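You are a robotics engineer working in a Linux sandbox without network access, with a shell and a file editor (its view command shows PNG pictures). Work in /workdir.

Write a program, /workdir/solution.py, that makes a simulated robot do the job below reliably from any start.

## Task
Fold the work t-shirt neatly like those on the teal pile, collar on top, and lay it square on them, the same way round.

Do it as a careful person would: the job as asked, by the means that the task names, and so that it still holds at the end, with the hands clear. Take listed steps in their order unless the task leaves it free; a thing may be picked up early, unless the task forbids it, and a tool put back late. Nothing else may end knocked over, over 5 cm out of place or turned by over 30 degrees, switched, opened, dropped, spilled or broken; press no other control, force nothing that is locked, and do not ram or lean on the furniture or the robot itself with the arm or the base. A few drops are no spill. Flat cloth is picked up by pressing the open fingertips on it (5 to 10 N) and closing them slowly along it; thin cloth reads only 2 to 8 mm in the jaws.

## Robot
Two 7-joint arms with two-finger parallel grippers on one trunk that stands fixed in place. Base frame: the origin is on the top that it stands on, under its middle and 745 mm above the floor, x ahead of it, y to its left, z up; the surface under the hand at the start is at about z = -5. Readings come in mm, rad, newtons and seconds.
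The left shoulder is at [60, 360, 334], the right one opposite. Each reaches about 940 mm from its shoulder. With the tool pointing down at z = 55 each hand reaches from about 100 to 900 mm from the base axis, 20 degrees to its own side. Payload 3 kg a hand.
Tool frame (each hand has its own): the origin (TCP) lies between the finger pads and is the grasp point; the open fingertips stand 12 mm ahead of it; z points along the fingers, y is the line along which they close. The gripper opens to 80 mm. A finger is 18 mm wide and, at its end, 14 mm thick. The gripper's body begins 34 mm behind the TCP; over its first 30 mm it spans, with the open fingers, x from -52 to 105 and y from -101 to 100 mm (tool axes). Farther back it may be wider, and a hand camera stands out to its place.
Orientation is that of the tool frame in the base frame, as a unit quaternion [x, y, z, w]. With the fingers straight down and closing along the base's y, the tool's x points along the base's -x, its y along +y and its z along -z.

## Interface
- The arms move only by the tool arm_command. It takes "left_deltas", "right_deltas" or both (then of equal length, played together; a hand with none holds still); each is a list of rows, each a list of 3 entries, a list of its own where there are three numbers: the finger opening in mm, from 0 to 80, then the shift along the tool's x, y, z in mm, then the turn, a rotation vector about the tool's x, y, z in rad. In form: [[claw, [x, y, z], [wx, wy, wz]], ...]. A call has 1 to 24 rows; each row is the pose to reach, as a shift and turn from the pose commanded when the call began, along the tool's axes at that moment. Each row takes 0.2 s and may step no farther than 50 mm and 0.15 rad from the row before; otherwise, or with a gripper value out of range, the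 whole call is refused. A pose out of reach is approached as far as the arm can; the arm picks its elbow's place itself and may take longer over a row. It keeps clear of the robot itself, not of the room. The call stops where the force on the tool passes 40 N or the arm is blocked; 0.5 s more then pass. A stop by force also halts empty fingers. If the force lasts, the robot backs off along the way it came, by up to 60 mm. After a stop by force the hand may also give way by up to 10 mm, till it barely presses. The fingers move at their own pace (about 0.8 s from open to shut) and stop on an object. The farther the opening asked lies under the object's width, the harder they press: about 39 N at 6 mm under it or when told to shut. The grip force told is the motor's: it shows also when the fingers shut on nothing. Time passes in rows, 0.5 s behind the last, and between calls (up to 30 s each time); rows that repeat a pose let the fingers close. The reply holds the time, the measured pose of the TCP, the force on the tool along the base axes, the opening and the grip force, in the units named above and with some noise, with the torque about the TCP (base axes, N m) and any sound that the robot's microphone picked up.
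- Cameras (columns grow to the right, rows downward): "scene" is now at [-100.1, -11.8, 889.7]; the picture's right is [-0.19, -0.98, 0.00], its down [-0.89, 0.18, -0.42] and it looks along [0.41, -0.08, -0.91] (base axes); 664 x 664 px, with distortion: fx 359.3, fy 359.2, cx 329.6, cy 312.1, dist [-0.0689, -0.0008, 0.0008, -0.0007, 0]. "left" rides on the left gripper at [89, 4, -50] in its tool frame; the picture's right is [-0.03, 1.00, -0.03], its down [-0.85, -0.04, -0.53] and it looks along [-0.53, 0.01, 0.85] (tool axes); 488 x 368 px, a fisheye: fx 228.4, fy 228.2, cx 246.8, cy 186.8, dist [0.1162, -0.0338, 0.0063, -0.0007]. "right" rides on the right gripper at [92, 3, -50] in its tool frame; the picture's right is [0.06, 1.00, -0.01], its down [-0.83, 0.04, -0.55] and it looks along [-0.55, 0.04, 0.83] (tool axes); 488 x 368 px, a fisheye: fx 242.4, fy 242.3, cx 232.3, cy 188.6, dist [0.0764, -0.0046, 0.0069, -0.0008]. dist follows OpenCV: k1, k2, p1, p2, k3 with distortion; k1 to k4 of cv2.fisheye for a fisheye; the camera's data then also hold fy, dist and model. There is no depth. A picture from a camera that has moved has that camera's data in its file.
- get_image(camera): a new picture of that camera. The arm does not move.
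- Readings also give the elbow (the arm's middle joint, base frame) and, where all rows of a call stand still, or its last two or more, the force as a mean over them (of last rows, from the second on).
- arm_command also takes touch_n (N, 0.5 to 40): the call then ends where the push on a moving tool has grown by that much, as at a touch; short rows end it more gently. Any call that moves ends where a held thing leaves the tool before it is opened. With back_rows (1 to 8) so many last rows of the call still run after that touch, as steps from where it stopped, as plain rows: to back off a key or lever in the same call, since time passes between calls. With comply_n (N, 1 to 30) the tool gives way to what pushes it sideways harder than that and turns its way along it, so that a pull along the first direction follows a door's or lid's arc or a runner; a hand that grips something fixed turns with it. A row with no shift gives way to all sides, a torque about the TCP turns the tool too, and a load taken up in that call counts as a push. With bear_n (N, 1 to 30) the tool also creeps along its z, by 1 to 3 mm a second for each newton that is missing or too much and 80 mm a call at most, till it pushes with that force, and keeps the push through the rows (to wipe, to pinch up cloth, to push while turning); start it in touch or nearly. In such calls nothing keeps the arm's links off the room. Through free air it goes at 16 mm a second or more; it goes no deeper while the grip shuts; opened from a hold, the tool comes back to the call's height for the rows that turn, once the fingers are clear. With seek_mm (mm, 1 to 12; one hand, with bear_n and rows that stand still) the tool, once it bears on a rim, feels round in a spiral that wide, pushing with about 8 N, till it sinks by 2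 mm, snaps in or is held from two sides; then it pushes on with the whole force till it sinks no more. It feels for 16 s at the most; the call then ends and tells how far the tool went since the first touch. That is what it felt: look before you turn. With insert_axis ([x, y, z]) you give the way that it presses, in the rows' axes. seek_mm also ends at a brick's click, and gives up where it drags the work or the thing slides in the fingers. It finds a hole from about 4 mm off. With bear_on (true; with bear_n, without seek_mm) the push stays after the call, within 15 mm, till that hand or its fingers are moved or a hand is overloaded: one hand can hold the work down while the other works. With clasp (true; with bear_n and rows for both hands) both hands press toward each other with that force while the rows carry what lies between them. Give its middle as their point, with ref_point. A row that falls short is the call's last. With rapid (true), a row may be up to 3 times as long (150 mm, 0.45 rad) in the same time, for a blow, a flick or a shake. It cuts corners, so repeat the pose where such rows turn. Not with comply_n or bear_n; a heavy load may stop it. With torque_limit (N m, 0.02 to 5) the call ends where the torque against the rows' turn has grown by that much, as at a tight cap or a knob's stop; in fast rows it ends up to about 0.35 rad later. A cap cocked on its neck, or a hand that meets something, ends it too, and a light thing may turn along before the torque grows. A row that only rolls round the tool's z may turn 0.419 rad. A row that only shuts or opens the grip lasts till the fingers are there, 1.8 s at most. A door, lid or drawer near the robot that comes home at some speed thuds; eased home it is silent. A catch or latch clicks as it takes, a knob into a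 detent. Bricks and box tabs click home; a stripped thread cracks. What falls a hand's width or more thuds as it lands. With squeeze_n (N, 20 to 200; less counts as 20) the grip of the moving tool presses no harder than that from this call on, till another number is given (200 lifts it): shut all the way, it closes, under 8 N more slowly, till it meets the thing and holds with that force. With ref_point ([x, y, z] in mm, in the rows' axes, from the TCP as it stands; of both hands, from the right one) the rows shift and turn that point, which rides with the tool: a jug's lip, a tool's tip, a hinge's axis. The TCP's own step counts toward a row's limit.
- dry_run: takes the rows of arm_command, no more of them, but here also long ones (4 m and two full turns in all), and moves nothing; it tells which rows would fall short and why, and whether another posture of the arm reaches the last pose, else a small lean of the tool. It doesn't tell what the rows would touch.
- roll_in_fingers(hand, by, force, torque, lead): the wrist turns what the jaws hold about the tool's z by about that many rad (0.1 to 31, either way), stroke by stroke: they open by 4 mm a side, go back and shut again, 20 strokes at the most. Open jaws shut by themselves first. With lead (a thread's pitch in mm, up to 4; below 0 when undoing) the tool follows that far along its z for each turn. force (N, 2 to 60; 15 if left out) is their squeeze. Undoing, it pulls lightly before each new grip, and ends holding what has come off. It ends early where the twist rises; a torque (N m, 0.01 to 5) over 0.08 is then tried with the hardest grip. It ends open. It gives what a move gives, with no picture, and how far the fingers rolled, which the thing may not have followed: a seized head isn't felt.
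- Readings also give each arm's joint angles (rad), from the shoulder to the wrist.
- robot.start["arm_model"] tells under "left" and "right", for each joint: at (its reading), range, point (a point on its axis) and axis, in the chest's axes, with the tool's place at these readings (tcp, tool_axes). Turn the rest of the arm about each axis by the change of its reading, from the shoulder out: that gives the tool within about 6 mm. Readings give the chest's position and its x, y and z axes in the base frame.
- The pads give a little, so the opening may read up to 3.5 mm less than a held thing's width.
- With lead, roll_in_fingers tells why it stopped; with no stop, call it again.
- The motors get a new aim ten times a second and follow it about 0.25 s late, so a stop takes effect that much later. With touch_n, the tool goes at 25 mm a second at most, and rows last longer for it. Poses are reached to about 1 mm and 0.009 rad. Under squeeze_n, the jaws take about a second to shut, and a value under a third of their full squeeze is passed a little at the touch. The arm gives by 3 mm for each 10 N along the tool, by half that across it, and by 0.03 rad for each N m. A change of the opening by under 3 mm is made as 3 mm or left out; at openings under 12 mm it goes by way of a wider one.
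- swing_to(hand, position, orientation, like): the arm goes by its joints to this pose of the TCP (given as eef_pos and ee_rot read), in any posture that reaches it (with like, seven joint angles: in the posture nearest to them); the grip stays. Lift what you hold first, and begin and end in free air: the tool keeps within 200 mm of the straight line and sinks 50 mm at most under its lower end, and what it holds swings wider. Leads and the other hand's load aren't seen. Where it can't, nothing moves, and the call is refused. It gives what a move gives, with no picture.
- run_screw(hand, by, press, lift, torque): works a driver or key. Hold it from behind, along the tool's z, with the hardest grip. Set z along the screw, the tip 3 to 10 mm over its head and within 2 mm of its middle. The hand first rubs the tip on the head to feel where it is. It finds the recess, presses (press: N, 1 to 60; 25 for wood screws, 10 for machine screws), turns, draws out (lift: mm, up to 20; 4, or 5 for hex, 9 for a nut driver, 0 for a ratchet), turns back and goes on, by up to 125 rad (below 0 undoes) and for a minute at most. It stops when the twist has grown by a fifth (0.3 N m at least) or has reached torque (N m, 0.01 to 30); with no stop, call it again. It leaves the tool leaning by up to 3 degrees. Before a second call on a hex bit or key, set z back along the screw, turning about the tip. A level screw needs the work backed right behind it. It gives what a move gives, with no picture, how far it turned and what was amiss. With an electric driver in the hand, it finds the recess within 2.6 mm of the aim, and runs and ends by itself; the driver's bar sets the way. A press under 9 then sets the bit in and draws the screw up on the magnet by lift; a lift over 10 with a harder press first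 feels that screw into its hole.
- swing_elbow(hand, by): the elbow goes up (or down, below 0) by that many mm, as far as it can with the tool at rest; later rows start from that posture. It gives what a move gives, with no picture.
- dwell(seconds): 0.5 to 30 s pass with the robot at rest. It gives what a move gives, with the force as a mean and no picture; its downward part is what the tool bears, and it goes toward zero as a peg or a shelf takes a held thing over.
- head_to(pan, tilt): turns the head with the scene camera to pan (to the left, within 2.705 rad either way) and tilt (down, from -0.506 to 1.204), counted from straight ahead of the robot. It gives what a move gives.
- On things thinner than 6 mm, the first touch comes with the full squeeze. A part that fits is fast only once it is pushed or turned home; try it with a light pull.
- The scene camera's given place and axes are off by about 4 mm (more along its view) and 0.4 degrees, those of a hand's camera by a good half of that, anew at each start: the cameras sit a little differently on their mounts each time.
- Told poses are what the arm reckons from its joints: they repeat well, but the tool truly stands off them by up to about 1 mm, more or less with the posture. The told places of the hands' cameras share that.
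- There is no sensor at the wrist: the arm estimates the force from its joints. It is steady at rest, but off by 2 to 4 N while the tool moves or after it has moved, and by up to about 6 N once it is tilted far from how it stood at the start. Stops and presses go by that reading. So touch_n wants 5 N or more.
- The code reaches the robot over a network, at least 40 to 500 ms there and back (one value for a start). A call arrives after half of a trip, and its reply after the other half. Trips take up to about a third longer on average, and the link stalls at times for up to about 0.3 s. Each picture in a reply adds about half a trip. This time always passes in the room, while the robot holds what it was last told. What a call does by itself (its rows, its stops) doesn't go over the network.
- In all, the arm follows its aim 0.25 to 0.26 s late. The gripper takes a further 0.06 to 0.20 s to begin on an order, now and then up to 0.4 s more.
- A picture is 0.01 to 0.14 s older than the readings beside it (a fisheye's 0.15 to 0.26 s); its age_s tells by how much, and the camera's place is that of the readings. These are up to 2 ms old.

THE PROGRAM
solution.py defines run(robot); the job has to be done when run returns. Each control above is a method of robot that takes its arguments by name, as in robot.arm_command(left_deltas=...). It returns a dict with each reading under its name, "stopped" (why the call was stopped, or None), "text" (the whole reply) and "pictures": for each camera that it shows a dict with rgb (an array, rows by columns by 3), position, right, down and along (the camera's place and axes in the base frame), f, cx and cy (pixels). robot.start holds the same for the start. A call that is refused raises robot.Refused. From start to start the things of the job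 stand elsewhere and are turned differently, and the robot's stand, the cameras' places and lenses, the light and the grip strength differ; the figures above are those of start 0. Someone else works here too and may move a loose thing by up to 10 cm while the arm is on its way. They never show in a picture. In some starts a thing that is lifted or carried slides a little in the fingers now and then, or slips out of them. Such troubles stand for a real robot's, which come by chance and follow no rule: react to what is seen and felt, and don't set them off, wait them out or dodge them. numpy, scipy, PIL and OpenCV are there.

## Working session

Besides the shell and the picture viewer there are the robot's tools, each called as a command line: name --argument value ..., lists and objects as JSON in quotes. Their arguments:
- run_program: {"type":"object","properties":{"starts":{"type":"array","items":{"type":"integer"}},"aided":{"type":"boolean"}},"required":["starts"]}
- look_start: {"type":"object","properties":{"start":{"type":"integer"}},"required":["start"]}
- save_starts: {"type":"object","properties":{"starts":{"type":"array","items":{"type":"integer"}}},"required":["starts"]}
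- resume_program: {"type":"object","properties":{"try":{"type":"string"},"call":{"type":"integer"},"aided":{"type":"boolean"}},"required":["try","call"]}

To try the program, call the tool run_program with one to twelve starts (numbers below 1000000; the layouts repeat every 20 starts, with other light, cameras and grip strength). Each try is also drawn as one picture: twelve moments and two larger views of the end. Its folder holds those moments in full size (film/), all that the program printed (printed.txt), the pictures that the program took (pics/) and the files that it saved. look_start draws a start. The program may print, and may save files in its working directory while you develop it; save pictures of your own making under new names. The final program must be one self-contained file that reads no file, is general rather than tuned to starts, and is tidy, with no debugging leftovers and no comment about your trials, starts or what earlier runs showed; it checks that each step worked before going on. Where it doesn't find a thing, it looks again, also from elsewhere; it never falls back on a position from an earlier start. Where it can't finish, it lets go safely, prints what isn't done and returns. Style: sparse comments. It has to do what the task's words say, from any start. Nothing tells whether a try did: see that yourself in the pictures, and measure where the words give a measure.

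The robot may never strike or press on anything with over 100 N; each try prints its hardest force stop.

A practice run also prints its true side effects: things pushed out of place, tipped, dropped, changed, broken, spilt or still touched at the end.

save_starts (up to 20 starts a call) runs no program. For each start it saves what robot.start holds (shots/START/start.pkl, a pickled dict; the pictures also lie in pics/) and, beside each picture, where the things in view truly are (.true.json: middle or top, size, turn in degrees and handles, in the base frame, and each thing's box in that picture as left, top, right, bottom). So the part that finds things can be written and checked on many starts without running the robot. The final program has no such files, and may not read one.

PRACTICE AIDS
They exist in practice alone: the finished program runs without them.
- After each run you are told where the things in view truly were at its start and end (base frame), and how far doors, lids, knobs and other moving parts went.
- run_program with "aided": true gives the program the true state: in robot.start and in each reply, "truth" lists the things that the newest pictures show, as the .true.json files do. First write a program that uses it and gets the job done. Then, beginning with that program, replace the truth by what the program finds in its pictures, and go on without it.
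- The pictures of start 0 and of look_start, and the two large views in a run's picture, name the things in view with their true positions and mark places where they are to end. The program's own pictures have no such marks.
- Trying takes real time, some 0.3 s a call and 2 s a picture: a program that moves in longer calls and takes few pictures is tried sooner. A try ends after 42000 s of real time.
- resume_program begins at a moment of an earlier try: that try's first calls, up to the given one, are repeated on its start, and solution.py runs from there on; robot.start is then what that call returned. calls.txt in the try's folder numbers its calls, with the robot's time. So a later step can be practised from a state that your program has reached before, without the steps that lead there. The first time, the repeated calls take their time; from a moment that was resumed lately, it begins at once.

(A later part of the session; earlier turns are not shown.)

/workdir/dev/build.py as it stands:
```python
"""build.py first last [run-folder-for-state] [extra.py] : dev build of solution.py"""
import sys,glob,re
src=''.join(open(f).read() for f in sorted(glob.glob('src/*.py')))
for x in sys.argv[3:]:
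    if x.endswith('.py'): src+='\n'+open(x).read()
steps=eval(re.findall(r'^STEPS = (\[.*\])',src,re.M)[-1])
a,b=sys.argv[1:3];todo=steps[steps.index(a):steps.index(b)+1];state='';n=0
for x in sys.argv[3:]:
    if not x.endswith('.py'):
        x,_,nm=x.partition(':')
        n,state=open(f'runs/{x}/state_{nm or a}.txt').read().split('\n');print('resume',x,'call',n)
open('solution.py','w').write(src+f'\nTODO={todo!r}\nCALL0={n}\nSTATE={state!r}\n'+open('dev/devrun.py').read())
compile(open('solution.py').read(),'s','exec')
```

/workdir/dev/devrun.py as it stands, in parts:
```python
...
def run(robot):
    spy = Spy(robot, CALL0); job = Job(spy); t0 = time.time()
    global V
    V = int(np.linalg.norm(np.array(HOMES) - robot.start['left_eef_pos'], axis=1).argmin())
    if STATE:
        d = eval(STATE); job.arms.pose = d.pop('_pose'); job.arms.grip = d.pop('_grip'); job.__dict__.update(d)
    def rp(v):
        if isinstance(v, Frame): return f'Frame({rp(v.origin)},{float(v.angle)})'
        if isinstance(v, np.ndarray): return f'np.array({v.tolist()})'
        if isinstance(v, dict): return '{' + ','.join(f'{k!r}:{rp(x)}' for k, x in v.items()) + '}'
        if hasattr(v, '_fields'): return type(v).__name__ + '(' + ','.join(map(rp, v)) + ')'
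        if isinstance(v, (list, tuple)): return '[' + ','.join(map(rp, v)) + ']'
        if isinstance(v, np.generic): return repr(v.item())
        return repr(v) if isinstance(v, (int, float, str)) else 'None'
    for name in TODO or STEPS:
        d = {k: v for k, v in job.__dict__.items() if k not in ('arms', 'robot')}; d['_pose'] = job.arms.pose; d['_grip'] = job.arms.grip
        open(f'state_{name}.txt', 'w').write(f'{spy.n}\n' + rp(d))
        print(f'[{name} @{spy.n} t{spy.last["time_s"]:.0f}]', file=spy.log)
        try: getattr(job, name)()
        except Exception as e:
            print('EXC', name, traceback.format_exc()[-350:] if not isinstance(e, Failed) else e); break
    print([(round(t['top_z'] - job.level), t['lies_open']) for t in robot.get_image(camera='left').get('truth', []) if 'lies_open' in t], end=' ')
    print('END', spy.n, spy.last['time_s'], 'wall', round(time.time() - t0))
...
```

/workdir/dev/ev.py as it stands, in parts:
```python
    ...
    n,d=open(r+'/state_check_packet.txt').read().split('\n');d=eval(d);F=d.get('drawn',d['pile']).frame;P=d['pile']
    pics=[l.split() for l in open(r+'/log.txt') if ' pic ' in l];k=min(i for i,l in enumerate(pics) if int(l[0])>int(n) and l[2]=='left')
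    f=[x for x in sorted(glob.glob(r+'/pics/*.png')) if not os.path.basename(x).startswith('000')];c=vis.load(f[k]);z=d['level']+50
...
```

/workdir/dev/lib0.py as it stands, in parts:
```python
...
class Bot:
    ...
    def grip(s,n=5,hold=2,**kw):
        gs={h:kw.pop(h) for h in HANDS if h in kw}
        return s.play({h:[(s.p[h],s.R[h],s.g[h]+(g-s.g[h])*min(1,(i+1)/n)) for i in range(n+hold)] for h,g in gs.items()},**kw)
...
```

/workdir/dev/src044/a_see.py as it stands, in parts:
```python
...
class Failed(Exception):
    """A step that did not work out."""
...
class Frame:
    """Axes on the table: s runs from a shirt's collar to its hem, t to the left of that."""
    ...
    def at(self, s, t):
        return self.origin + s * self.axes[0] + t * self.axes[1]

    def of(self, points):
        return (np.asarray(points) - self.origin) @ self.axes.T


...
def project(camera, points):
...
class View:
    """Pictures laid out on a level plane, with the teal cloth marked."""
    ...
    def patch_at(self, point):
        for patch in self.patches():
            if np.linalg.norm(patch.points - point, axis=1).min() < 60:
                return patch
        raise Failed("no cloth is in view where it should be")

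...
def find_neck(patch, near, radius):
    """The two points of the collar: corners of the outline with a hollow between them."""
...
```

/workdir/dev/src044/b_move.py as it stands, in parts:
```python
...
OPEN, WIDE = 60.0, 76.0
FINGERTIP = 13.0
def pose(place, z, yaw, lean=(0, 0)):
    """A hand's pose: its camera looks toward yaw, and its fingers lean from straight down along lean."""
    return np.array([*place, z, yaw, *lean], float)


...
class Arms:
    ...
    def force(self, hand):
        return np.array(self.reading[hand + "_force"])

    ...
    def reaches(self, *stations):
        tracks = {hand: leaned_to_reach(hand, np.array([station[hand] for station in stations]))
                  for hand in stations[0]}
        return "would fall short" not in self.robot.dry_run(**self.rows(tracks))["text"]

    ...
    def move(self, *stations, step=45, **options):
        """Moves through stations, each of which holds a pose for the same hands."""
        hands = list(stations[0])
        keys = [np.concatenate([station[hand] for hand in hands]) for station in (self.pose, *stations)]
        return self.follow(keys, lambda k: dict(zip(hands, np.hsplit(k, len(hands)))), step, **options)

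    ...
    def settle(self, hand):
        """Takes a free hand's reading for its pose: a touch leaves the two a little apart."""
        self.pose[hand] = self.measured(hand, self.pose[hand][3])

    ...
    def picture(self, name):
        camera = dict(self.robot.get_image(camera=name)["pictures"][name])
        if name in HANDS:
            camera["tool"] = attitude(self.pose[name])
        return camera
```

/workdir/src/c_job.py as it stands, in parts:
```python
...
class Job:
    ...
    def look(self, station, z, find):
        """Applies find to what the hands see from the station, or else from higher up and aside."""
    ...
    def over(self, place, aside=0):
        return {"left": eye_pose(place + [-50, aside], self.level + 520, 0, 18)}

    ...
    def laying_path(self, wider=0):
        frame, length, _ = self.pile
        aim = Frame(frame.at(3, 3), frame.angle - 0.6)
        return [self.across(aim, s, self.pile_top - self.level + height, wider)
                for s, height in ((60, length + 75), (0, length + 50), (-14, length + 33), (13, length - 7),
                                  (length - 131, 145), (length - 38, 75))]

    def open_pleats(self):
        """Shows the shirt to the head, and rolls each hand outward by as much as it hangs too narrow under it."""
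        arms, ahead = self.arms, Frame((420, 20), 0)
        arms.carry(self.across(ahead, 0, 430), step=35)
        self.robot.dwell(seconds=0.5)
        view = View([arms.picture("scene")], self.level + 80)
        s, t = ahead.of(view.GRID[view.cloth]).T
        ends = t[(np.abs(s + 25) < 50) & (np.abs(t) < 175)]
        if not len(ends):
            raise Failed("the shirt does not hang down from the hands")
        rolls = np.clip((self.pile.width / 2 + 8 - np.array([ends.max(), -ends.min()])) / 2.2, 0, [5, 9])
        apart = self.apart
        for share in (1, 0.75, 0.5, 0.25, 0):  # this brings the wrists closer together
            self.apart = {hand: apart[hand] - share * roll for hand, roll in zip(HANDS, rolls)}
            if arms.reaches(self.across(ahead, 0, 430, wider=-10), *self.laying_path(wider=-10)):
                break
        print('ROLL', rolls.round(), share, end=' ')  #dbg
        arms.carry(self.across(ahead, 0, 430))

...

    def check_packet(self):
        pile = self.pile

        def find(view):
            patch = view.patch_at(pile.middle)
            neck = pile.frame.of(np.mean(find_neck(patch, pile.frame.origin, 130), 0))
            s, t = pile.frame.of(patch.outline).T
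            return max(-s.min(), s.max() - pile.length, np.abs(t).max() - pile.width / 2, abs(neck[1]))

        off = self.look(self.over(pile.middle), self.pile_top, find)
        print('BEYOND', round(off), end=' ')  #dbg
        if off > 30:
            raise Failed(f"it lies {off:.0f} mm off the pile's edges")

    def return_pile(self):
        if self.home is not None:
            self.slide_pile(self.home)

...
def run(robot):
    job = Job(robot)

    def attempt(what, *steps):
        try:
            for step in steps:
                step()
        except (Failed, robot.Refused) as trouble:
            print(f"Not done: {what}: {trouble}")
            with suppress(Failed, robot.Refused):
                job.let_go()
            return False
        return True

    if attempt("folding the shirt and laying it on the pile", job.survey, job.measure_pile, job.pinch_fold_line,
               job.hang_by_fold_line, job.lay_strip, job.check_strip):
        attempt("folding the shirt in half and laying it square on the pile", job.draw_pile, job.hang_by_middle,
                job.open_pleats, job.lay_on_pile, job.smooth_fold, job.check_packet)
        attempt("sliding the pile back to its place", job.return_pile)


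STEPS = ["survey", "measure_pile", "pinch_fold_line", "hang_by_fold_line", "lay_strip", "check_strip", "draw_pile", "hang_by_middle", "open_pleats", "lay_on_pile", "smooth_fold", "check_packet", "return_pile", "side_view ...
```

```bash
cd /workdir && cat > dev/x_nudge.py <<'E'
def show(self,tag):
    pile=self.pile;F=pile.frame
    self.arms.move(self.over(pile.middle),self.over(pile.middle));c=self.arms.picture('left');z=self.level+50
    S,T=np.meshgrid(np.arange(400,-50,-1.3),np.arange(185,-185,-1.3),indexing='ij');W=F.origin+S[...,None]*F.axes[0]+T[...,None]*F.axes[1]
    u,v,_=project(c,np.dstack([W,0*S+z]));im=cv2.remap(np.ascontiguousarray(c['rgb'][...,::-1]),u,v,cv2.INTER_CUBIC)
    px=lambda s,t:(int((185-t)/1.3),int((400-s)/1.3));m=pile.length/2;cv2.rectangle(im,px(m+186,143),px(m-186,-143),(0,0,255),1)
    IMS.append(im);cv2.imwrite('sheet.png',np.hstack(IMS))
    p=View([c],z).patch_at(pile.middle);s,t=F.of(p.outline).T
    tr=[(round(x['top_z']-self.level)) for x in self.robot.dwell(seconds=.5).get('truth',[]) if 'lies_open' in x]
    try: nk=F.of(find_neck(p,F.origin,130))[:,1].mean().round()
    except Failed: nk=None
    print(tag,nk,[(round(t[abs(s-q)<8].min()),round(t[abs(s-q)<8].max())) for q in (40,80,130,180,310)],tr)
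    return s,t
IMS=[]
def nudge(self):
    arms,pile=self.arms,self.pile;F=pile.frame
    s,t=show(self,'before');side=1 if t.max()>-t.min() else -1
    def st(gap,h): return {'left':pose(F.at(85,side*(pile.width/2+9+gap)),self.level+FINGERTIP+h,F.angle+side*90,-8*side*F.axes[1])}
    arms.grip['left']=OPEN
    for gap,h in ((2,33),(-10,36)):
        arms.move(st(45,170),st(45,90));arms.settle('left');arms.move(st(45,h),step=20)
        print(arms.move(st(gap,h),step=10,touch_n=8),arms.force('left'),end=' ')
        arms.move(st(35,h+2),st(40,150))
        show(self,gap)
Job.check_packet=nudge
E
python dev/build.py check_packet check_packet 045_start127 dev/x_nudge.py; head -c 4 runs/045_start128/state_check_packet.txt runs/045_start58/state_check_packet.txt
```

```text
resume 045_start127 call 71
==> runs/045_start128/state_check_packet.txt <==
71
{
==> runs/045_start58/state_check_packet.txt <==
72
{
```

resume_program --try "045_start127" --call 71 --aided true

```text
start 127: the program ran to its end; ended at 193 s after 18 calls; force stops 0; side effects: staff pile was pushed out of place; picture: runs/046_start127/film.png
truly, at the start (base frame, mm): work t-shirt middle [378.0, -65.0, 6.0], its own corners (two of the hem, then the upper outer ends) [[650.0, -241.0, -3.0], [635.0, 221.0, 9.0], [232.0, 238.0, 10.0], [279.0, -430.0, 2.0]], the middle of its top edge [149.0, -107.0, -3.0], 72% lying open; folded work t-shirt middle [419.0, 504.0, 25.0], turned 98.0 degrees; folded work t-shirt middle [414.0, 509.0, 5.0], turned 95.0 degrees
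truly, at the end (base frame, mm): work t-shirt middle [459.0, 401.0, 51.0], its own corners (two of the hem, then the upper outer ends) [[344.0, 293.0, 54.0], [330.0, 441.0, 48.0], [406.0, 404.0, 52.0], [363.0, 400.0, 60.0]], the middle of its top edge [275.0, 398.0, 37.0], 29% lying open; folded work t-shirt middle [438.0, 390.0, 25.0], turned 99.0 degrees; folded work t-shirt middle [431.0, 397.0, 5.0], turned 95.0 degrees
before 31.0 [(-136, 161), (-145, 161), (-147, 159), (-143, 154), (-137, 139)] [82]
False [ 0.4  2.5 -0.5] 2 24.0 [(-142, 147), (-149, 152), (-152, 152), (-145, 150), (-137, 139)] [82]
False [-0.6  3.5  3. ] -10 10.0 [(-150, 131), (-157, 140), (-160, 142), (-155, 140), (-142, 137)] [82]
[(82, 0.29)] END 88 192.8 wall 84
```

```bash
cd /workdir && python dev/build.py check_packet check_packet 045_start128 dev/x_nudge.py
```

```text
resume 045_start128 call 71
```

resume_program --try "045_start128" --call 71 --aided true

```text
start 128: the program ran to its end; ended at 180 s after 18 calls; force stops 0; side effects: staff pile was pushed out of place; picture: runs/047_start128/film.png
truly, at the start (base frame, mm): work t-shirt middle [375.0, -32.0, 2.0], its own corners (two of the hem, then the upper outer ends) [[650.0, -204.0, -6.0], [628.0, 258.0, 5.0], [224.0, 269.0, 6.0], [282.0, -398.0, -1.0]], the middle of its top edge [147.0, -78.0, -6.0], 72% lying open; folded work t-shirt middle [552.0, 496.0, 21.0], turned 85.0 degrees; folded work t-shirt middle [546.0, 503.0, 1.0], turned 82.0 degrees
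truly, at the end (base frame, mm): work t-shirt middle [556.0, 363.0, 47.0], its own corners (two of the hem, then the upper outer ends) [[401.0, 288.0, 41.0], [454.0, 487.0, 38.0], [496.0, 425.0, 39.0], [484.0, 416.0, 55.0]], the middle of its top edge [369.0, 393.0, 33.0], 30% lying open; folded work t-shirt middle [540.0, 371.0, 21.0], turned 77.0 degrees; folded work t-shirt middle [538.0, 384.0, 1.0], turned 74.0 degrees
before -21.0 [(-159, 133), (-164, 137), (-156, 143), (-150, 139), (-145, 140)] [83]
False [-0.1 -1.3  0.2] 2 -13.0 [(-151, 135), (-157, 141), (-150, 145), (-146, 143), (-145, 138)] [83]
False [ 0.2 -0.7  0.7] -10 1.0 [(-138, 148), (-146, 152), (-140, 153), (-139, 151), (-144, 138)] [83]
[(83, 0.3)] END 88 180.1 wall 75
```

```bash
cd /workdir && python -c "
import cv2,glob,numpy as np
cv2.imwrite('pics/t.png',np.vstack([cv2.imread(f) for f in sorted(glob.glob('runs/04[67]*/sheet.png'))]))"
```

```text
(no output)
```

View /workdir/pics/t.png

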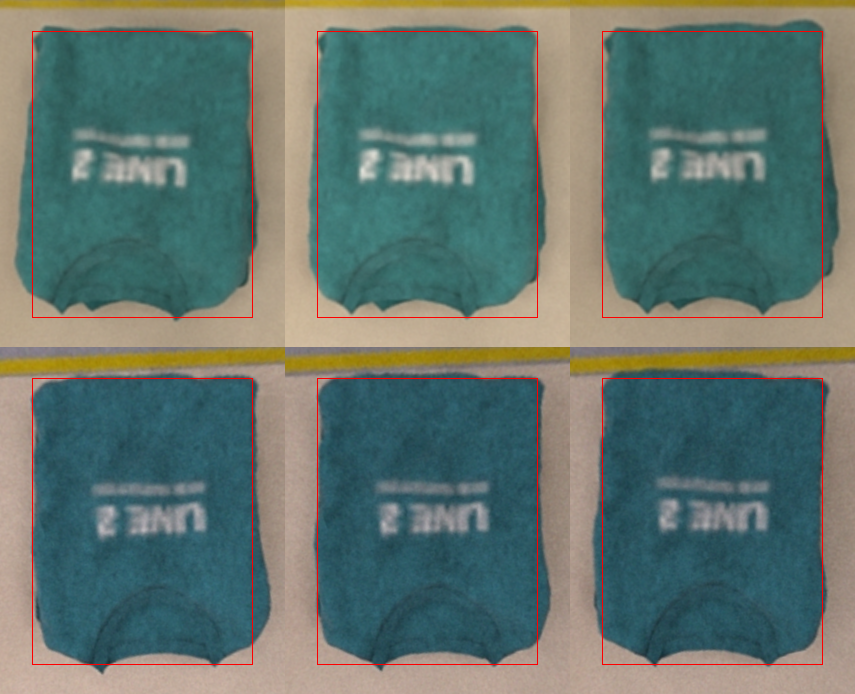

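```bash
cd /workdir && sed -i 's/((2,33),(-10,36))/((0,45),(-12,45),(-24,45))/' dev/x_nudge.py && python dev/build.py check_packet check_packet 045_start127 dev/x_nudge.py
```

```text
resume 045_start127 call 71
```

resume_program --try "045_start127" --call 71 --aided true

```text
start 127: the program ran to its end; ended at 211 s after 25 calls; force stops 0; side effects: staff pile was pushed out of place; picture: runs/048_start127/film.png
truly, at the start (base frame, mm): work t-shirt middle [378.0, -65.0, 6.0], its own corners (two of the hem, then the upper outer ends) [[650.0, -241.0, -3.0], [635.0, 221.0, 9.0], [232.0, 238.0, 10.0], [279.0, -430.0, 2.0]], the middle of its top edge [149.0, -107.0, -3.0], 72% lying open; folded work t-shirt middle [419.0, 504.0, 25.0], turned 98.0 degrees; folded work t-shirt middle [414.0, 509.0, 5.0], turned 95.0 degrees
truly, at the end (base frame, mm): work t-shirt middle [454.0, 408.0, 52.0], its own corners (two of the hem, then the upper outer ends) [[332.0, 310.0, 54.0], [328.0, 447.0, 51.0], [401.0, 414.0, 52.0], [359.0, 413.0, 63.0]], the middle of its top edge [270.0, 418.0, 37.0], 28% lying open; folded work t-shirt middle [432.0, 401.0, 25.0], turned 95.0 degrees; folded work t-shirt middle [425.0, 409.0, 5.0], turned 93.0 degrees
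before 31.0 [(-136, 161), (-145, 161), (-147, 159), (-143, 154), (-137, 139)] [82]
False [2.1 2.4 1.7] 0 31.0 [(-136, 152), (-145, 154), (-148, 154), (-143, 150), (-137, 139)] [82]
False [ 0.1  0.8 -0.2] -12 29.0 [(-136, 147), (-145, 150), (-148, 152), (-143, 148), (-137, 139)] [83]
False [0.8 1.9 1.7] -24 28.0 [(-136, 135), (-147, 141), (-148, 138), (-143, 142), (-138, 139)] [88]
[(88, 0.28)] END 95 210.0 wall 133
```

```bash
cd /workdir && python dev/build.py check_packet check_packet 045_start128 dev/x_nudge.py
```

```text
resume 045_start128 call 71
```

resume_program --try "045_start128" --call 71 --aided true

```text
start 128: the program ran to its end; ended at 196 s after 25 calls; force stops 0; side effects: staff pile was pushed out of place; picture: runs/049_start128/film.png
truly, at the start (base frame, mm): work t-shirt middle [375.0, -32.0, 2.0], its own corners (two of the hem, then the upper outer ends) [[650.0, -204.0, -6.0], [628.0, 258.0, 5.0], [224.0, 269.0, 6.0], [282.0, -398.0, -1.0]], the middle of its top edge [147.0, -78.0, -6.0], 72% lying open; folded work t-shirt middle [552.0, 496.0, 21.0], turned 85.0 degrees; folded work t-shirt middle [546.0, 503.0, 1.0], turned 82.0 degrees
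truly, at the end (base frame, mm): work t-shirt middle [551.0, 356.0, 47.0], its own corners (two of the hem, then the upper outer ends) [[407.0, 295.0, 43.0], [440.0, 472.0, 38.0], [487.0, 413.0, 39.0], [475.0, 404.0, 55.0]], the middle of its top edge [362.0, 374.0, 33.0], 29% lying open; folded work t-shirt middle [534.0, 362.0, 21.0], turned 81.0 degrees; folded work t-shirt middle [530.0, 374.0, 1.0], turned 78.0 degrees
before -21.0 [(-161, 133), (-164, 137), (-156, 142), (-150, 139), (-145, 140)] [83]
False [ 0.3 -0.6 -0.1] 0 -19.0 [(-153, 133), (-160, 136), (-154, 142), (-149, 138), (-145, 138)] [83]
False [ 0.  -0.8  0.6] -12 -20.0 [(-145, 133), (-151, 137), (-146, 142), (-148, 138), (-146, 138)] [84]
False [ 0.6 -0.4  1.2] -24 -19.0 [(-143, 133), (-147, 136), (-144, 141), (-145, 138), (-146, 138)] [85]
[(85, 0.29)] END 95 196.1 wall 131
```

```bash
cd /workdir && python -c "
import cv2,glob,numpy as np
cv2.imwrite('pics/t.png',np.vstack([cv2.imread(f) for f in sorted(glob.glob('runs/0*/sheet.png'))[-2:]]))"
```

```text
(no output)
```

View /workdir/pics/t.png

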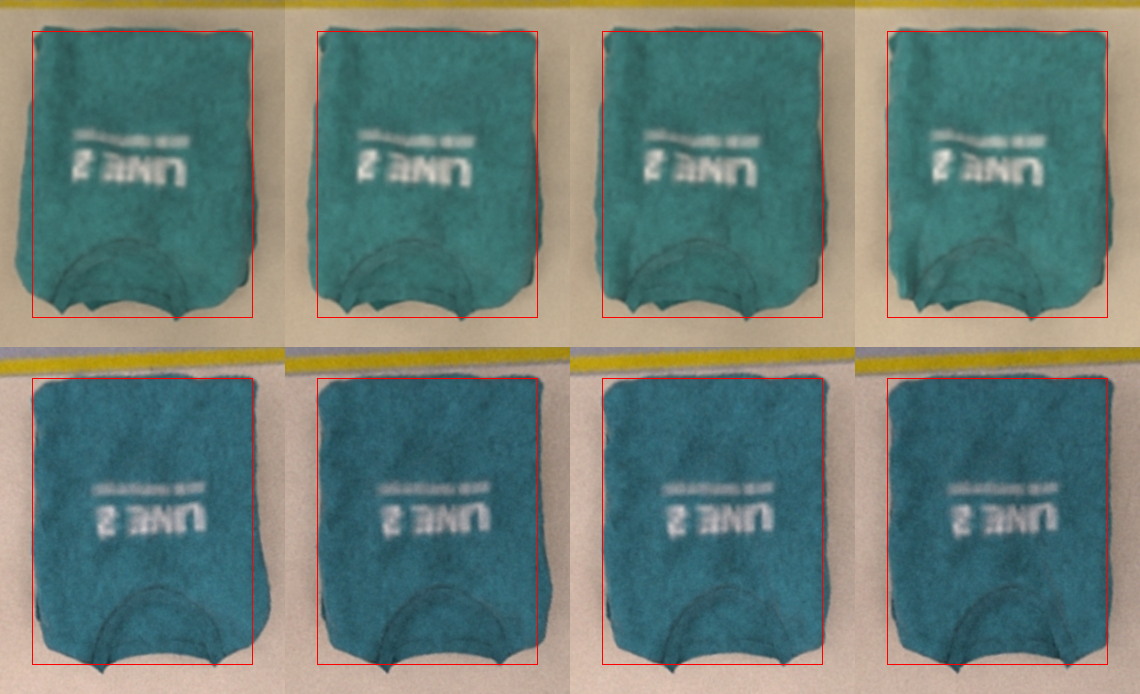

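```bash
cd /workdir && python - <<'E'
def sub(p,a,b):
    s=open(p).read();assert s.count(a)==1,(a,s.count(a));open(p,'w').write(s.replace(a,b))
def between(p,a,b,new):
    s=open(p).read();i=s.index(a);j=s.index(b,i);open(p,'w').write(s[:i]+new+s[j:])
C='src/c_job.py'
sub(C,"aim = Frame(frame.at(3, 3), frame.angle - 0.6)","aim = Frame(frame.at(3, self.aside), frame.angle - np.degrees(self.aside / length))")
sub(C,"Frame((420, 20), 0)","Frame((420, -10), 0)")
sub(C,"(np.abs(t) < 175)]","(np.abs(t) < 185)]")
sub(C,"        rolls = np.clip(","        self.aside = 4 - 0.45 * np.clip((ends.max() + ends.min()) / 2, -25, 25)\n        rolls = np.clip(")
between(C,"    def check_packet(","    def return_pile(",'''    def tuck_in(self, side, s, depth):
        """Nudges a side of the laid shirt inward, with the fingertips just above the pile."""
        arms, (frame, length, width) = self.arms, self.pile
        s = np.clip(s, 75, length - 60)
        high, above, beside, inside, back = (
            {"left": pose(frame.at(s, side * (width / 2 + 9 + gap)), self.pile_top + height,
                          frame.angle + side * 90, -8 * side * frame.axes[1])}
            for gap, height in ((45, 140), (45, 60), (45, 10), (-depth, 10), (35, 12)))
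        arms.grip["left"] = OPEN
        print('TUCK', side, round(s), end=' ')  #dbg
        if arms.reaches(high, above, beside, inside):
            arms.move(high, above)
            arms.settle("left")
            arms.move(beside, inside, step=15, touch_n=10)
            print(arms.force('left').round(), end=' ')  #dbg
            arms.move(back, high)

    def square_up(self):
        pile = self.pile

        def find(view):
            patch = view.patch_at(pile.middle)
            neck = np.mean(find_neck(patch, pile.frame.origin, 130), 0)
            return *pile.frame.of(patch.outline).T, pile.frame.of(neck)[1]

        s, t, neck = self.look(self.over(pile.middle), self.pile_top, find)
        for allowed, depth in ((13, 14), (18, 21)):
            bulges = [side for side in (1, -1) if (side * t).max() > pile.width / 2 + allowed]
            for side in bulges:
                self.tuck_in(side, np.median(s[side * t > (side * t).max() - 4]), depth)
            if bulges:
                s, t, neck = self.look(self.over(pile.middle), self.pile_top, find)
        off = max(-s.min(), s.max() - pile.length, np.abs(t).max() - pile.width / 2)
        print('BEYOND', round(off), round(neck), end=' ')  #dbg
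        if off > 25 or abs(neck) > 30:
            raise Failed(f"it lies {off:.0f} mm over the pile's edges, its collar {abs(neck):.0f} mm off the middle")

''')
sub(C,"job.smooth_fold, job.check_packet)","job.smooth_fold, job.square_up)")
sub(C,'"check_packet"','"square_up"')
p='dev/devrun.py';s=open(p).read()
s=s.replace("else e); break","else e)\n            if name != 'square_up': break");open(p,'w').write(s)
p='dev/ev.py';s=open(p).read()
s=s.replace("state_check_packet","state_return_pile").replace("k=min(i for i,l in enumerate(pics) if int(l[0])>int(n) and l[2]=='left')","k=max(i for i,l in enumerate(pics) if int(l[0])<=int(n) and l[2]=='left')")
open(p,'w').write(s)
E
python dev/build.py survey return_pile
```

```text
(no output)
```

run_program --starts '[127,58,128,117,55,120,121,126,130,54,119,122]' --aided true

```text
start 127: the program ran to its end; ended at 178 s after 82 calls; force stops 0; side effects: none; picture: runs/050_start127/film.png
truly, at the start (base frame, mm): work t-shirt middle [378.0, -65.0, 6.0], its own corners (two of the hem, then the upper outer ends) [[650.0, -241.0, -3.0], [635.0, 221.0, 9.0], [232.0, 238.0, 10.0], [279.0, -430.0, 2.0]], the middle of its top edge [149.0, -107.0, -3.0], 72% lying open; folded work t-shirt middle [419.0, 504.0, 25.0], turned 98.0 degrees; folded work t-shirt middle [414.0, 509.0, 5.0], turned 95.0 degrees
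truly, at the end (base frame, mm): work t-shirt middle [440.0, 502.0, 51.0], its own corners (two of the hem, then the upper outer ends) [[308.0, 417.0, 45.0], [299.0, 551.0, 39.0], [386.0, 517.0, 48.0], [350.0, 511.0, 58.0]], the middle of its top edge [254.0, 473.0, 37.0], 28% lying open; folded work t-shirt middle [422.0, 498.0, 25.0], turned 98.0 degrees; folded work t-shirt middle [417.0, 502.0, 5.0], turned 96.0 degrees
PILE 34.0 347 271 LEAN 0 PINCH 4.1@30 4.4@31 STRIP [(-128, 126), (-130, 135), (-138, 136)] 0 OFF [-5. 95.] FELT 16.5 0.3 1.0 [ 0.  2. -0.] OFF [ 5. -8.] APART 18 PINCH 7.4@23 8.1@25 ROLL [0. 1.] 1 BEYOND 15 -7 OFF [  -1. -104.] FELT 16.2 3.8 0.1 [ 0. -1.  1.] OFF [-2. -7.] [(81, 0.28)] END 81 176.4 wall 1379

start 58: the program ran to its end; ended at 218 s after 93 calls; force stops 0; side effects: none; picture: runs/050_start58/film.png
truly, at the start (base frame, mm): work t-shirt middle [379.0, -8.0, 9.0], its own corners (two of the hem, then the upper outer ends) [[671.0, -148.0, 1.0], [596.0, 308.0, 12.0], [194.0, 273.0, 13.0], [328.0, -383.0, 5.0]], the middle of its top edge [157.0, -81.0, 1.0], 72% lying open; folded work t-shirt middle [338.0, 534.0, 28.0], turned 106.0 degrees; folded work t-shirt middle [334.0, 532.0, 8.0], turned 103.0 degrees
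truly, at the end (base frame, mm): work t-shirt middle [351.0, 542.0, 53.0], its own corners (two of the hem, then the upper outer ends) [[229.0, 426.0, 47.0], [206.0, 573.0, 42.0], [278.0, 540.0, 54.0], [263.0, 531.0, 67.0]], the middle of its top edge [181.0, 486.0, 40.0], 28% lying open; folded work t-shirt middle [345.0, 533.0, 28.0], turned 106.0 degrees; folded work t-shirt middle [341.0, 530.0, 8.0], turned 104.0 degrees
PILE 32.0 346 270 LEAN 0 PINCH 4.7@11 4.3@31 STRIP [(-131, 121), (-128, 137), (-134, 128)] -7 OFF [  0. 130.] FELT 16.6 1.6 0.0 [ 0.  1. -0.] OFF [ 6. -7.] APART 18 PINCH 6.6@17 6.2@22 ROLL [5. 0.] 1 TUCK 1 83 [-1. -1.  0.] TUCK -1 85 [-0. -3.  0.] BEYOND 14 -15 OFF [   6. -137.] FELT 16.3 2.1 -0.2 [ 1. -3.  1.] OFF [-0.  4.] [(87, 0.28)] END 92 216.9 wall 1486

start 128: the program ran to its end; ended at 184 s after 89 calls; force stops 0; side effects: none; picture: runs/050_start128/film.png
truly, at the start (base frame, mm): work t-shirt middle [375.0, -32.0, 2.0], its own corners (two of the hem, then the upper outer ends) [[650.0, -204.0, -6.0], [628.0, 258.0, 5.0], [224.0, 269.0, 6.0], [282.0, -398.0, -1.0]], the middle of its top edge [147.0, -78.0, -6.0], 72% lying open; folded work t-shirt middle [552.0, 496.0, 21.0], turned 85.0 degrees; folded work t-shirt middle [546.0, 503.0, 1.0], turned 82.0 degrees
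truly, at the end (base frame, mm): work t-shirt middle [572.0, 492.0, 46.0], its own corners (two of the hem, then the upper outer ends) [[430.0, 411.0, 40.0], [451.0, 561.0, 42.0], [514.0, 501.0, 47.0], [477.0, 517.0, 60.0]], the middle of its top edge [388.0, 520.0, 33.0], 29% lying open; folded work t-shirt middle [553.0, 490.0, 21.0], turned 86.0 degrees; folded work t-shirt middle [549.0, 496.0, 1.0], turned 83.0 degrees
PILE 27.0 347 270 LEAN 0 PINCH 3.6@32 4.0@36 STRIP [(-132, 127), (-135, 137), (-139, 135)] -3 OFF [ -8. 125.] FELT 16.4 1.2 0.3 [ 0.  2. -1.] OFF [ 2. -8.] APART 23 PINCH 7.4@29 6.0@30 ROLL [0. 0.] 1 TUCK 1 92 [2. 2. 0.] TUCK -1 116 BEYOND 17 13 OFF [  -7. -133.] FELT 16.4 2.3 -0.5 [-1. -1.  0.] OFF [ 1. -1.] [(84, 0.29)] END 88 183.6 wall 1406

start 117: the program ran to its end; ended at 188 s after 98 calls; force stops 0; side effects: none; picture: runs/050_start117/film.png
truly, at the start (base frame, mm): work t-shirt middle [352.0, -32.0, 6.0], its own corners (two of the hem, then the upper outer ends) [[658.0, -139.0, -3.0], [534.0, 307.0, 9.0], [137.0, 228.0, 9.0], [343.0, -410.0, 2.0]], the middle of its top edge [140.0, -128.0, -3.0], 72% lying open
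truly, at the end (base frame, mm): work t-shirt middle [346.0, 497.0, 49.0], its own corners (two of the hem, then the upper outer ends) [[244.0, 390.0, 41.0], [202.0, 515.0, 45.0], [273.0, 487.0, 39.0], [264.0, 463.0, 56.0]], the middle of its top edge [165.0, 472.0, 36.0], 29% lying open; folded work t-shirt middle [338.0, 494.0, 25.0], turned 105.0 degrees; folded work t-shirt middle [333.0, 495.0, 4.0], turned 102.0 degrees
PILE 29.0 349 272 LEAN 18 PINCH 4.3@34 4.3@29 STRIP [(-136, 131), (-131, 141), (-140, 136)] 7 OFF [-0. 75.] FELT 15.2 0.3 -0.8 [-1.  2. -2.] OFF [ 3. -6.] APART 18 PINCH 5.7@35 6.2@30 ROLL [0. 1.] 1 TUCK 1 100 [-0.  2.  0.] TUCK -1 102 TUCK -1 94 [ 2. -0.  0.] BEYOND 14 13 OFF [  3. -81.] FELT 16.0 0.1 0.4 [-1. -2. -1.] OFF [-3. -3.] [(84, 0.29)] END 97 187.6 wall 1323

start 55: the program ran to its end; ended at 201 s after 88 calls; force stops 0; side effects: none; picture: runs/050_start55/film.png
truly, at the start (base frame, mm): work t-shirt middle [426.0, 2.0, 4.0], its own corners (two of the hem, then the upper outer ends) [[728.0, -116.0, -4.0], [620.0, 334.0, 7.0], [222.0, 269.0, 8.0], [403.0, -376.0, 1.0]], the middle of its top edge [211.0, -86.0, -4.0], 72% lying open
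truly, at the end (base frame, mm): work t-shirt middle [340.0, 541.0, 47.0], its own corners (two of the hem, then the upper outer ends) [[221.0, 443.0, 49.0], [185.0, 593.0, 37.0], [260.0, 547.0, 38.0], [251.0, 543.0, 57.0]], the middle of its top edge [160.0, 504.0, 35.0], 29% lying open; folded work t-shirt middle [323.0, 529.0, 24.0], turned 101.0 degrees; folded work t-shirt middle [316.0, 540.0, 3.0], turned 98.0 degrees
PILE 25.0 352 273 LEAN 0 PINCH 4.4@10 3.8@27 STRIP [(-131, 118), (-130, 130), (-139, 142)] -10 OFF [ 0. 90.] FELT 16.5 2.6 0.1 [-1.  2.  0.] OFF [ 7. -4.] APART 18 PINCH 6.5@17 10.3@24 ROLL [5. 0.] 1 TUCK 1 94 [0. 1. 0.] BEYOND 17 2 OFF [  7. -94.] FELT 16.3 2.2 -0.5 [ 2. -2.  1.] OFF [5. 3.] [(78, 0.29)] END 87 199.8 wall 1418

start 120: the program ran to its end; ended at 228 s after 89 calls; force stops 0; side effects: none; picture: runs/050_start120/film.png
truly, at the start (base frame, mm): work t-shirt middle [350.0, -5.0, 6.0], its own corners (two of the hem, then the upper outer ends) [[630.0, -169.0, -3.0], [593.0, 292.0, 9.0], [189.0, 290.0, 9.0], [269.0, -375.0, 2.0]], the middle of its top edge [124.0, -59.0, -3.0], 72% lying open
truly, at the end (base frame, mm): work t-shirt middle [437.0, 549.0, 49.0], its own corners (two of the hem, then the upper outer ends) [[303.0, 472.0, 47.0], [300.0, 604.0, 42.0], [393.0, 536.0, 56.0], [353.0, 577.0, 57.0]], the middle of its top edge [254.0, 531.0, 36.0], 29% lying open; folded work t-shirt middle [417.0, 539.0, 25.0], turned 96.0 degrees; folded work t-shirt middle [413.0, 537.0, 4.0], turned 94.0 degrees
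PILE 34.0 350 272 LEAN 0 PINCH 4.1@10 4.4@10 STRIP [(-131, 122), (-129, 132), (-131, 132)] -3 OFF [ -7. 120.] FELT 16.7 1.2 0.0 [1. 2. 0.] OFF [ 2. -4.] APART 18 PINCH 7.1@30 7.1@25 ROLL [1. 0.] 1 TUCK 1 102 [1. 2. 1.] BEYOND 17 4 OFF [  -5. -124.] FELT 16.5 2.5 -0.6 [ 0. -2.  1.] OFF [3. 4.] [(84, 0.29)] END 88 226.5 wall 1570

start 121: the program ran to its end; ended at 191 s after 95 calls; force stops 0; side effects: none; picture: runs/050_start121/film.png
truly, at the start (base frame, mm): work t-shirt middle [378.0, -30.0, 5.0], its own corners (two of the hem, then the upper outer ends) [[668.0, -173.0, -3.0], [599.0, 284.0, 8.0], [196.0, 253.0, 9.0], [323.0, -405.0, 2.0]], the middle of its top edge [156.0, -100.0, -3.0], 72% lying open; folded work t-shirt middle [402.0, 516.0, 25.0], turned 96.0 degrees; folded work t-shirt middle [398.0, 516.0, 4.0], turned 93.0 degrees
truly, at the end (base frame, mm): work t-shirt middle [425.0, 521.0, 50.0], its own corners (two of the hem, then the upper outer ends) [[304.0, 456.0, 43.0], [295.0, 598.0, 38.0], [349.0, 545.0, 43.0], [330.0, 515.0, 60.0]], the middle of its top edge [239.0, 503.0, 36.0], 29% lying open; folded work t-shirt middle [402.0, 512.0, 25.0], turned 96.0 degrees; folded work t-shirt middle [398.0, 511.0, 4.0], turned 93.0 degrees
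PILE 25.0 351 273 LEAN 0 PINCH 4.5@10 4.5@9 STRIP [(-131, 119), (-137, 136), (-136, 137)] -4 OFF [-4. 90.] FELT 16.6 1.6 -0.1 [0. 3. 0.] OFF [ 3. -7.] APART 18 PINCH 6.4@17 7.7@16 ROLL [0. 0.] 1 TUCK 1 93 [0. 1. 1.] TUCK 1 94 [-0.  2.  1.] BEYOND 27 2 EXC square_up it lies 27 mm over the pile's edges, its collar 2 mm off the middle
OFF [ -1. -97.] FELT 16.5 1.0 0.7 [-1. -2. -1.] OFF [ 6. -3.] [(88, 0.29)] END 94 190.6 wall 1459

start 126: the program ran to its end; ended at 205 s after 95 calls; force stops 0; side effects: none; picture: runs/050_start126/film.png
truly, at the start (base frame, mm): work t-shirt middle [380.0, -57.0, 8.0], its own corners (two of the hem, then the upper outer ends) [[639.0, -251.0, -1.0], [656.0, 211.0, 11.0], [254.0, 255.0, 11.0], [256.0, -414.0, 4.0]], the middle of its top edge [149.0, -84.0, -1.0], 72% lying open; folded work t-shirt middle [545.0, 485.0, 27.0], turned 73.0 degrees; folded work t-shirt middle [544.0, 499.0, 6.0], turned 70.0 degrees
truly, at the end (base frame, mm): work t-shirt middle [572.0, 475.0, 49.0], its own corners (two of the hem, then the upper outer ends) [[408.0, 366.0, 25.0], [463.0, 593.0, 41.0], [499.0, 512.0, 49.0], [474.0, 499.0, 47.0]], the middle of its top edge [397.0, 548.0, 38.0], 30% lying open; folded work t-shirt middle [549.0, 480.0, 27.0], turned 71.0 degrees; folded work t-shirt middle [548.0, 491.0, 6.0], turned 68.0 degrees
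PILE 29.0 349 271 LEAN 6 PINCH 4.1@22 4.4@25 STRIP [(-123, 126), (-134, 131), (-138, 140)] 6 OFF [-3. 75.] FELT 16.4 0.9 0.1 [-1.  0.  2.] OFF [ 5. -9.] APART 21 PINCH 7.4@25 6.0@25 ROLL [2. 6.] 1 TUCK -1 98 [-3. -1.  0.] TUCK -1 111 [-1. -3.  1.] BEYOND 31 12 EXC square_up it lies 31 mm over the pile's edges, its collar 12 mm off the middle
OFF [  2. -84.] FELT 16.4 -0.9 -0.1 [-1. -0. -1.] OFF [12. -8.] [(77, 0.3)] END 94 203.9 wall 1501

start 130: the program ran to its end; ended at 175 s after 92 calls; force stops 0; side effects: none; picture: runs/050_start130/film.png
truly, at the start (base frame, mm): work t-shirt middle [402.0, -90.0, 4.0], its own corners (two of the hem, then the upper outer ends) [[706.0, -203.0, -5.0], [591.0, 245.0, 7.0], [194.0, 175.0, 7.0], [384.0, -468.0, 0.0]], the middle of its top edge [188.0, -181.0, -5.0], 72% lying open; folded work t-shirt middle [399.0, 467.0, 23.0], turned 104.0 degrees; folded work t-shirt middle [394.0, 466.0, 3.0], turned 101.0 degrees
truly, at the end (base frame, mm): work t-shirt middle [426.0, 480.0, 45.0], its own corners (two of the hem, then the upper outer ends) [[323.0, 364.0, 37.0], [282.0, 532.0, 41.0], [359.0, 492.0, 38.0], [343.0, 496.0, 48.0]], the middle of its top edge [239.0, 432.0, 34.0], 30% lying open; folded work t-shirt middle [401.0, 463.0, 23.0], turned 104.0 degrees; folded work t-shirt middle [396.0, 461.0, 3.0], turned 101.0 degrees
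PILE 29.0 351 273 LEAN 18 PINCH 3.5@27 3.8@27 STRIP [(-135, 123), (-135, 134), (-141, 138)] -7 OFF [-2. 70.] FELT 15.5 -1.9 0.3 [ 1.  1. -1.] OFF [ 3. -6.] APART 18 PINCH 7.7@25 7.0@34 ROLL [5. 0.] 1 TUCK 1 138 [ 1. -0. -2.] BEYOND 24 6 OFF [  0. -76.] FELT 15.8 1.3 0.3 [ 2. -2. -0.] OFF [7. 3.] [(83, 0.3)] END 91 175.0 wall 1390

start 54: the program ran to its end; ended at 178 s after 88 calls; force stops 0; side effects: none; picture: runs/050_start54/film.png
truly, at the start (base frame, mm): work t-shirt middle [399.0, 30.0, 10.0], its own corners (two of the hem, then the upper outer ends) [[683.0, -124.0, 2.0], [632.0, 335.0, 13.0], [229.0, 320.0, 14.0], [329.0, -342.0, 7.0]], the middle of its top edge [174.0, -31.0, 2.0], 72% lying open
truly, at the end (base frame, mm): work t-shirt middle [378.0, 585.0, 56.0], its own corners (two of the hem, then the upper outer ends) [[284.0, 496.0, 49.0], [247.0, 627.0, 44.0], [331.0, 587.0, 64.0], [300.0, 621.0, 66.0]], the middle of its top edge [199.0, 551.0, 41.0], 28% lying open; folded work t-shirt middle [356.0, 574.0, 29.0], turned 102.0 degrees; folded work t-shirt middle [351.0, 577.0, 9.0], turned 99.0 degrees
PILE 38.0 348 271 LEAN 0 PINCH 3.8@23 4.6@23 STRIP [(-128, 122), (-132, 126), (-135, 136)] -3 OFF [ -3. 160.] FELT 16.2 2.3 0.8 [-2. -1.  2.] OFF [ 5. -9.] APART 18 PINCH 7.8@20 8.6@23 ROLL [2. 3.] 1 TUCK 1 127 [ 0. -0.  1.] BEYOND 18 7 OFF [   1. -169.] FELT 16.4 2.0 0.6 [ 1. -3.  1.] OFF [6. 0.] [(89, 0.28)] END 87 178.2 wall 1352

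start 119: the program ran to its end; ended at 183 s after 90 calls; force stops 0; side effects: none; picture: runs/050_start119/film.png
truly, at the start (base frame, mm): work t-shirt middle [419.0, 41.0, 3.0], its own corners (two of the hem, then the upper outer ends) [[712.0, -97.0, -5.0], [635.0, 359.0, 6.0], [233.0, 321.0, 7.0], [370.0, -334.0, 0.0]], the middle of its top edge [198.0, -33.0, -5.0], 72% lying open; folded work t-shirt middle [407.0, 602.0, 23.0], turned 103.0 degrees; folded work t-shirt middle [402.0, 602.0, 2.0], turned 101.0 degrees
truly, at the end (base frame, mm): work t-shirt middle [437.0, 606.0, 46.0], its own corners (two of the hem, then the upper outer ends) [[343.0, 505.0, 44.0], [285.0, 637.0, 38.0], [357.0, 598.0, 45.0], [335.0, 601.0, 53.0]], the middle of its top edge [257.0, 572.0, 34.0], 29% lying open; folded work t-shirt middle [410.0, 596.0, 23.0], turned 103.0 degrees; folded work t-shirt middle [405.0, 596.0, 2.0], turned 101.0 degrees
PILE 25.0 352 274 LEAN 0 PINCH 4.2@12 4.3@11 STRIP [(-125, 119), (-130, 131), (-138, 123)] 0 OFF [-20. 199.] FELT 16.8 1.0 0.7 [-3.  2.  1.] OFF [-3. -7.] APART 18 PINCH 7.4@27 6.8@20 ROLL [1. 8.] 1 TUCK -1 92 [-4. -2.  0.] BEYOND 32 1 EXC square_up it lies 32 mm over the pile's edges, its collar 1 mm off the middle
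OFF [ -24. -205.] FELT 17.0 -0.1 1.0 [-2.  0. -1.] OFF [15. -6.] [(87, 0.29)] END 89 183.1 wall 1448

start 122: the program ran to its end; ended at 182 s after 82 calls; force stops 0; side effects: none; picture: runs/050_start122/film.png
truly, at the start (base frame, mm): work t-shirt middle [386.0, -30.0, 4.0], its own corners (two of the hem, then the upper outer ends) [[627.0, -246.0, -4.0], [683.0, 213.0, 7.0], [287.0, 292.0, 8.0], [232.0, -376.0, 1.0]], the middle of its top edge [153.0, -37.0, -4.0], 72% lying open; folded work t-shirt middle [478.0, 484.0, 23.0], turned 72.0 degrees; folded work t-shirt middle [477.0, 496.0, 3.0], turned 69.0 degrees
truly, at the end (base frame, mm): work t-shirt middle [499.0, 491.0, 47.0], its own corners (two of the hem, then the upper outer ends) [[342.0, 457.0, 44.0], [395.0, 598.0, 35.0], [433.0, 532.0, 38.0], [429.0, 536.0, 52.0]], the middle of its top edge [319.0, 543.0, 35.0], 28% lying open; folded work t-shirt middle [480.0, 484.0, 23.0], turned 73.0 degrees; folded work t-shirt middle [478.0, 497.0, 3.0], turned 70.0 degrees
PILE 29.0 348 270 LEAN 0 PINCH 4.0@28 4.0@40 STRIP [(-134, 113), (-129, 129), (-131, 132)] -13 OFF [-1. 40.] FELT 17.2 1.0 0.0 [-1. -1. -1.] OFF [ 4. -4.] APART 19 PINCH 5.7@32 7.3@32 ROLL [5. 0.] 1 BEYOND 15 7 OFF [  3. -45.] FELT 17.0 0.5 0.1 [ 0. -2.  0.] OFF [-1.  7.] [(82, 0.28)] END 81 180.4 wall 1365
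```

```bash
cd /workdir && python dev/ev.py 6 050
```

```text
050_start54 tips [[-9, -68], [-7, 82]] end [362, 367, 366] sides [(-140, 142), (-134, 143), (-133, 143)]
050_start55 tips [[-5, -73], [-9, 75]] end [361, 362, 362] sides [(-139, 144), (-131, 143), (-128, 138)]
050_start58 tips [[-6, -83], [-14, 53]] end [355, 348, 343] sides [(-143, 142), (-146, 139), (-132, 134)]
050_start117 tips [[-14, -55], [-13, 83]] end [356, 353, 355] sides [(-139, 133), (-144, 138), (-139, 128)]
050_start119 tips [[5, -71], [0, 75]] end [379, 377, 368] sides [(-137, 142), (-149, 140), (-129, 139)]
050_start120 tips [[-9, -72], [-11, 80]] end [359, 364, 366] sides [(-141, 143), (-133, 144), (-131, 140)]
050_start121 tips [[-6, -67], [-3, 73]] end [359, 368, 376] sides [(-142, 144), (-144, 147), (-138, 137)]
050_start122 tips [[-12, -69], [-13, 84]] end [352, 359, 364] sides [(-134, 142), (-131, 145), (-129, 145)]
050_start126 tips [[-3, -57], [-4, 82]] end [372, 364, 365] sides [(-135, 146), (-153, 145), (-129, 137)]
050_start127 tips [[-14, -84], [-17, 69]] end [356, 355, 357] sides [(-147, 139), (-140, 136), (-136, 131)]
050_start128 tips [[-13, -60], [-9, 87]] end [359, 361, 364] sides [(-136, 139), (-139, 147), (-141, 138)]
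050_start130 tips [[-7, -69], [-8, 81]] end [372, 371, 370] sides [(-138, 145), (-136, 150), (-136, 146)]
```

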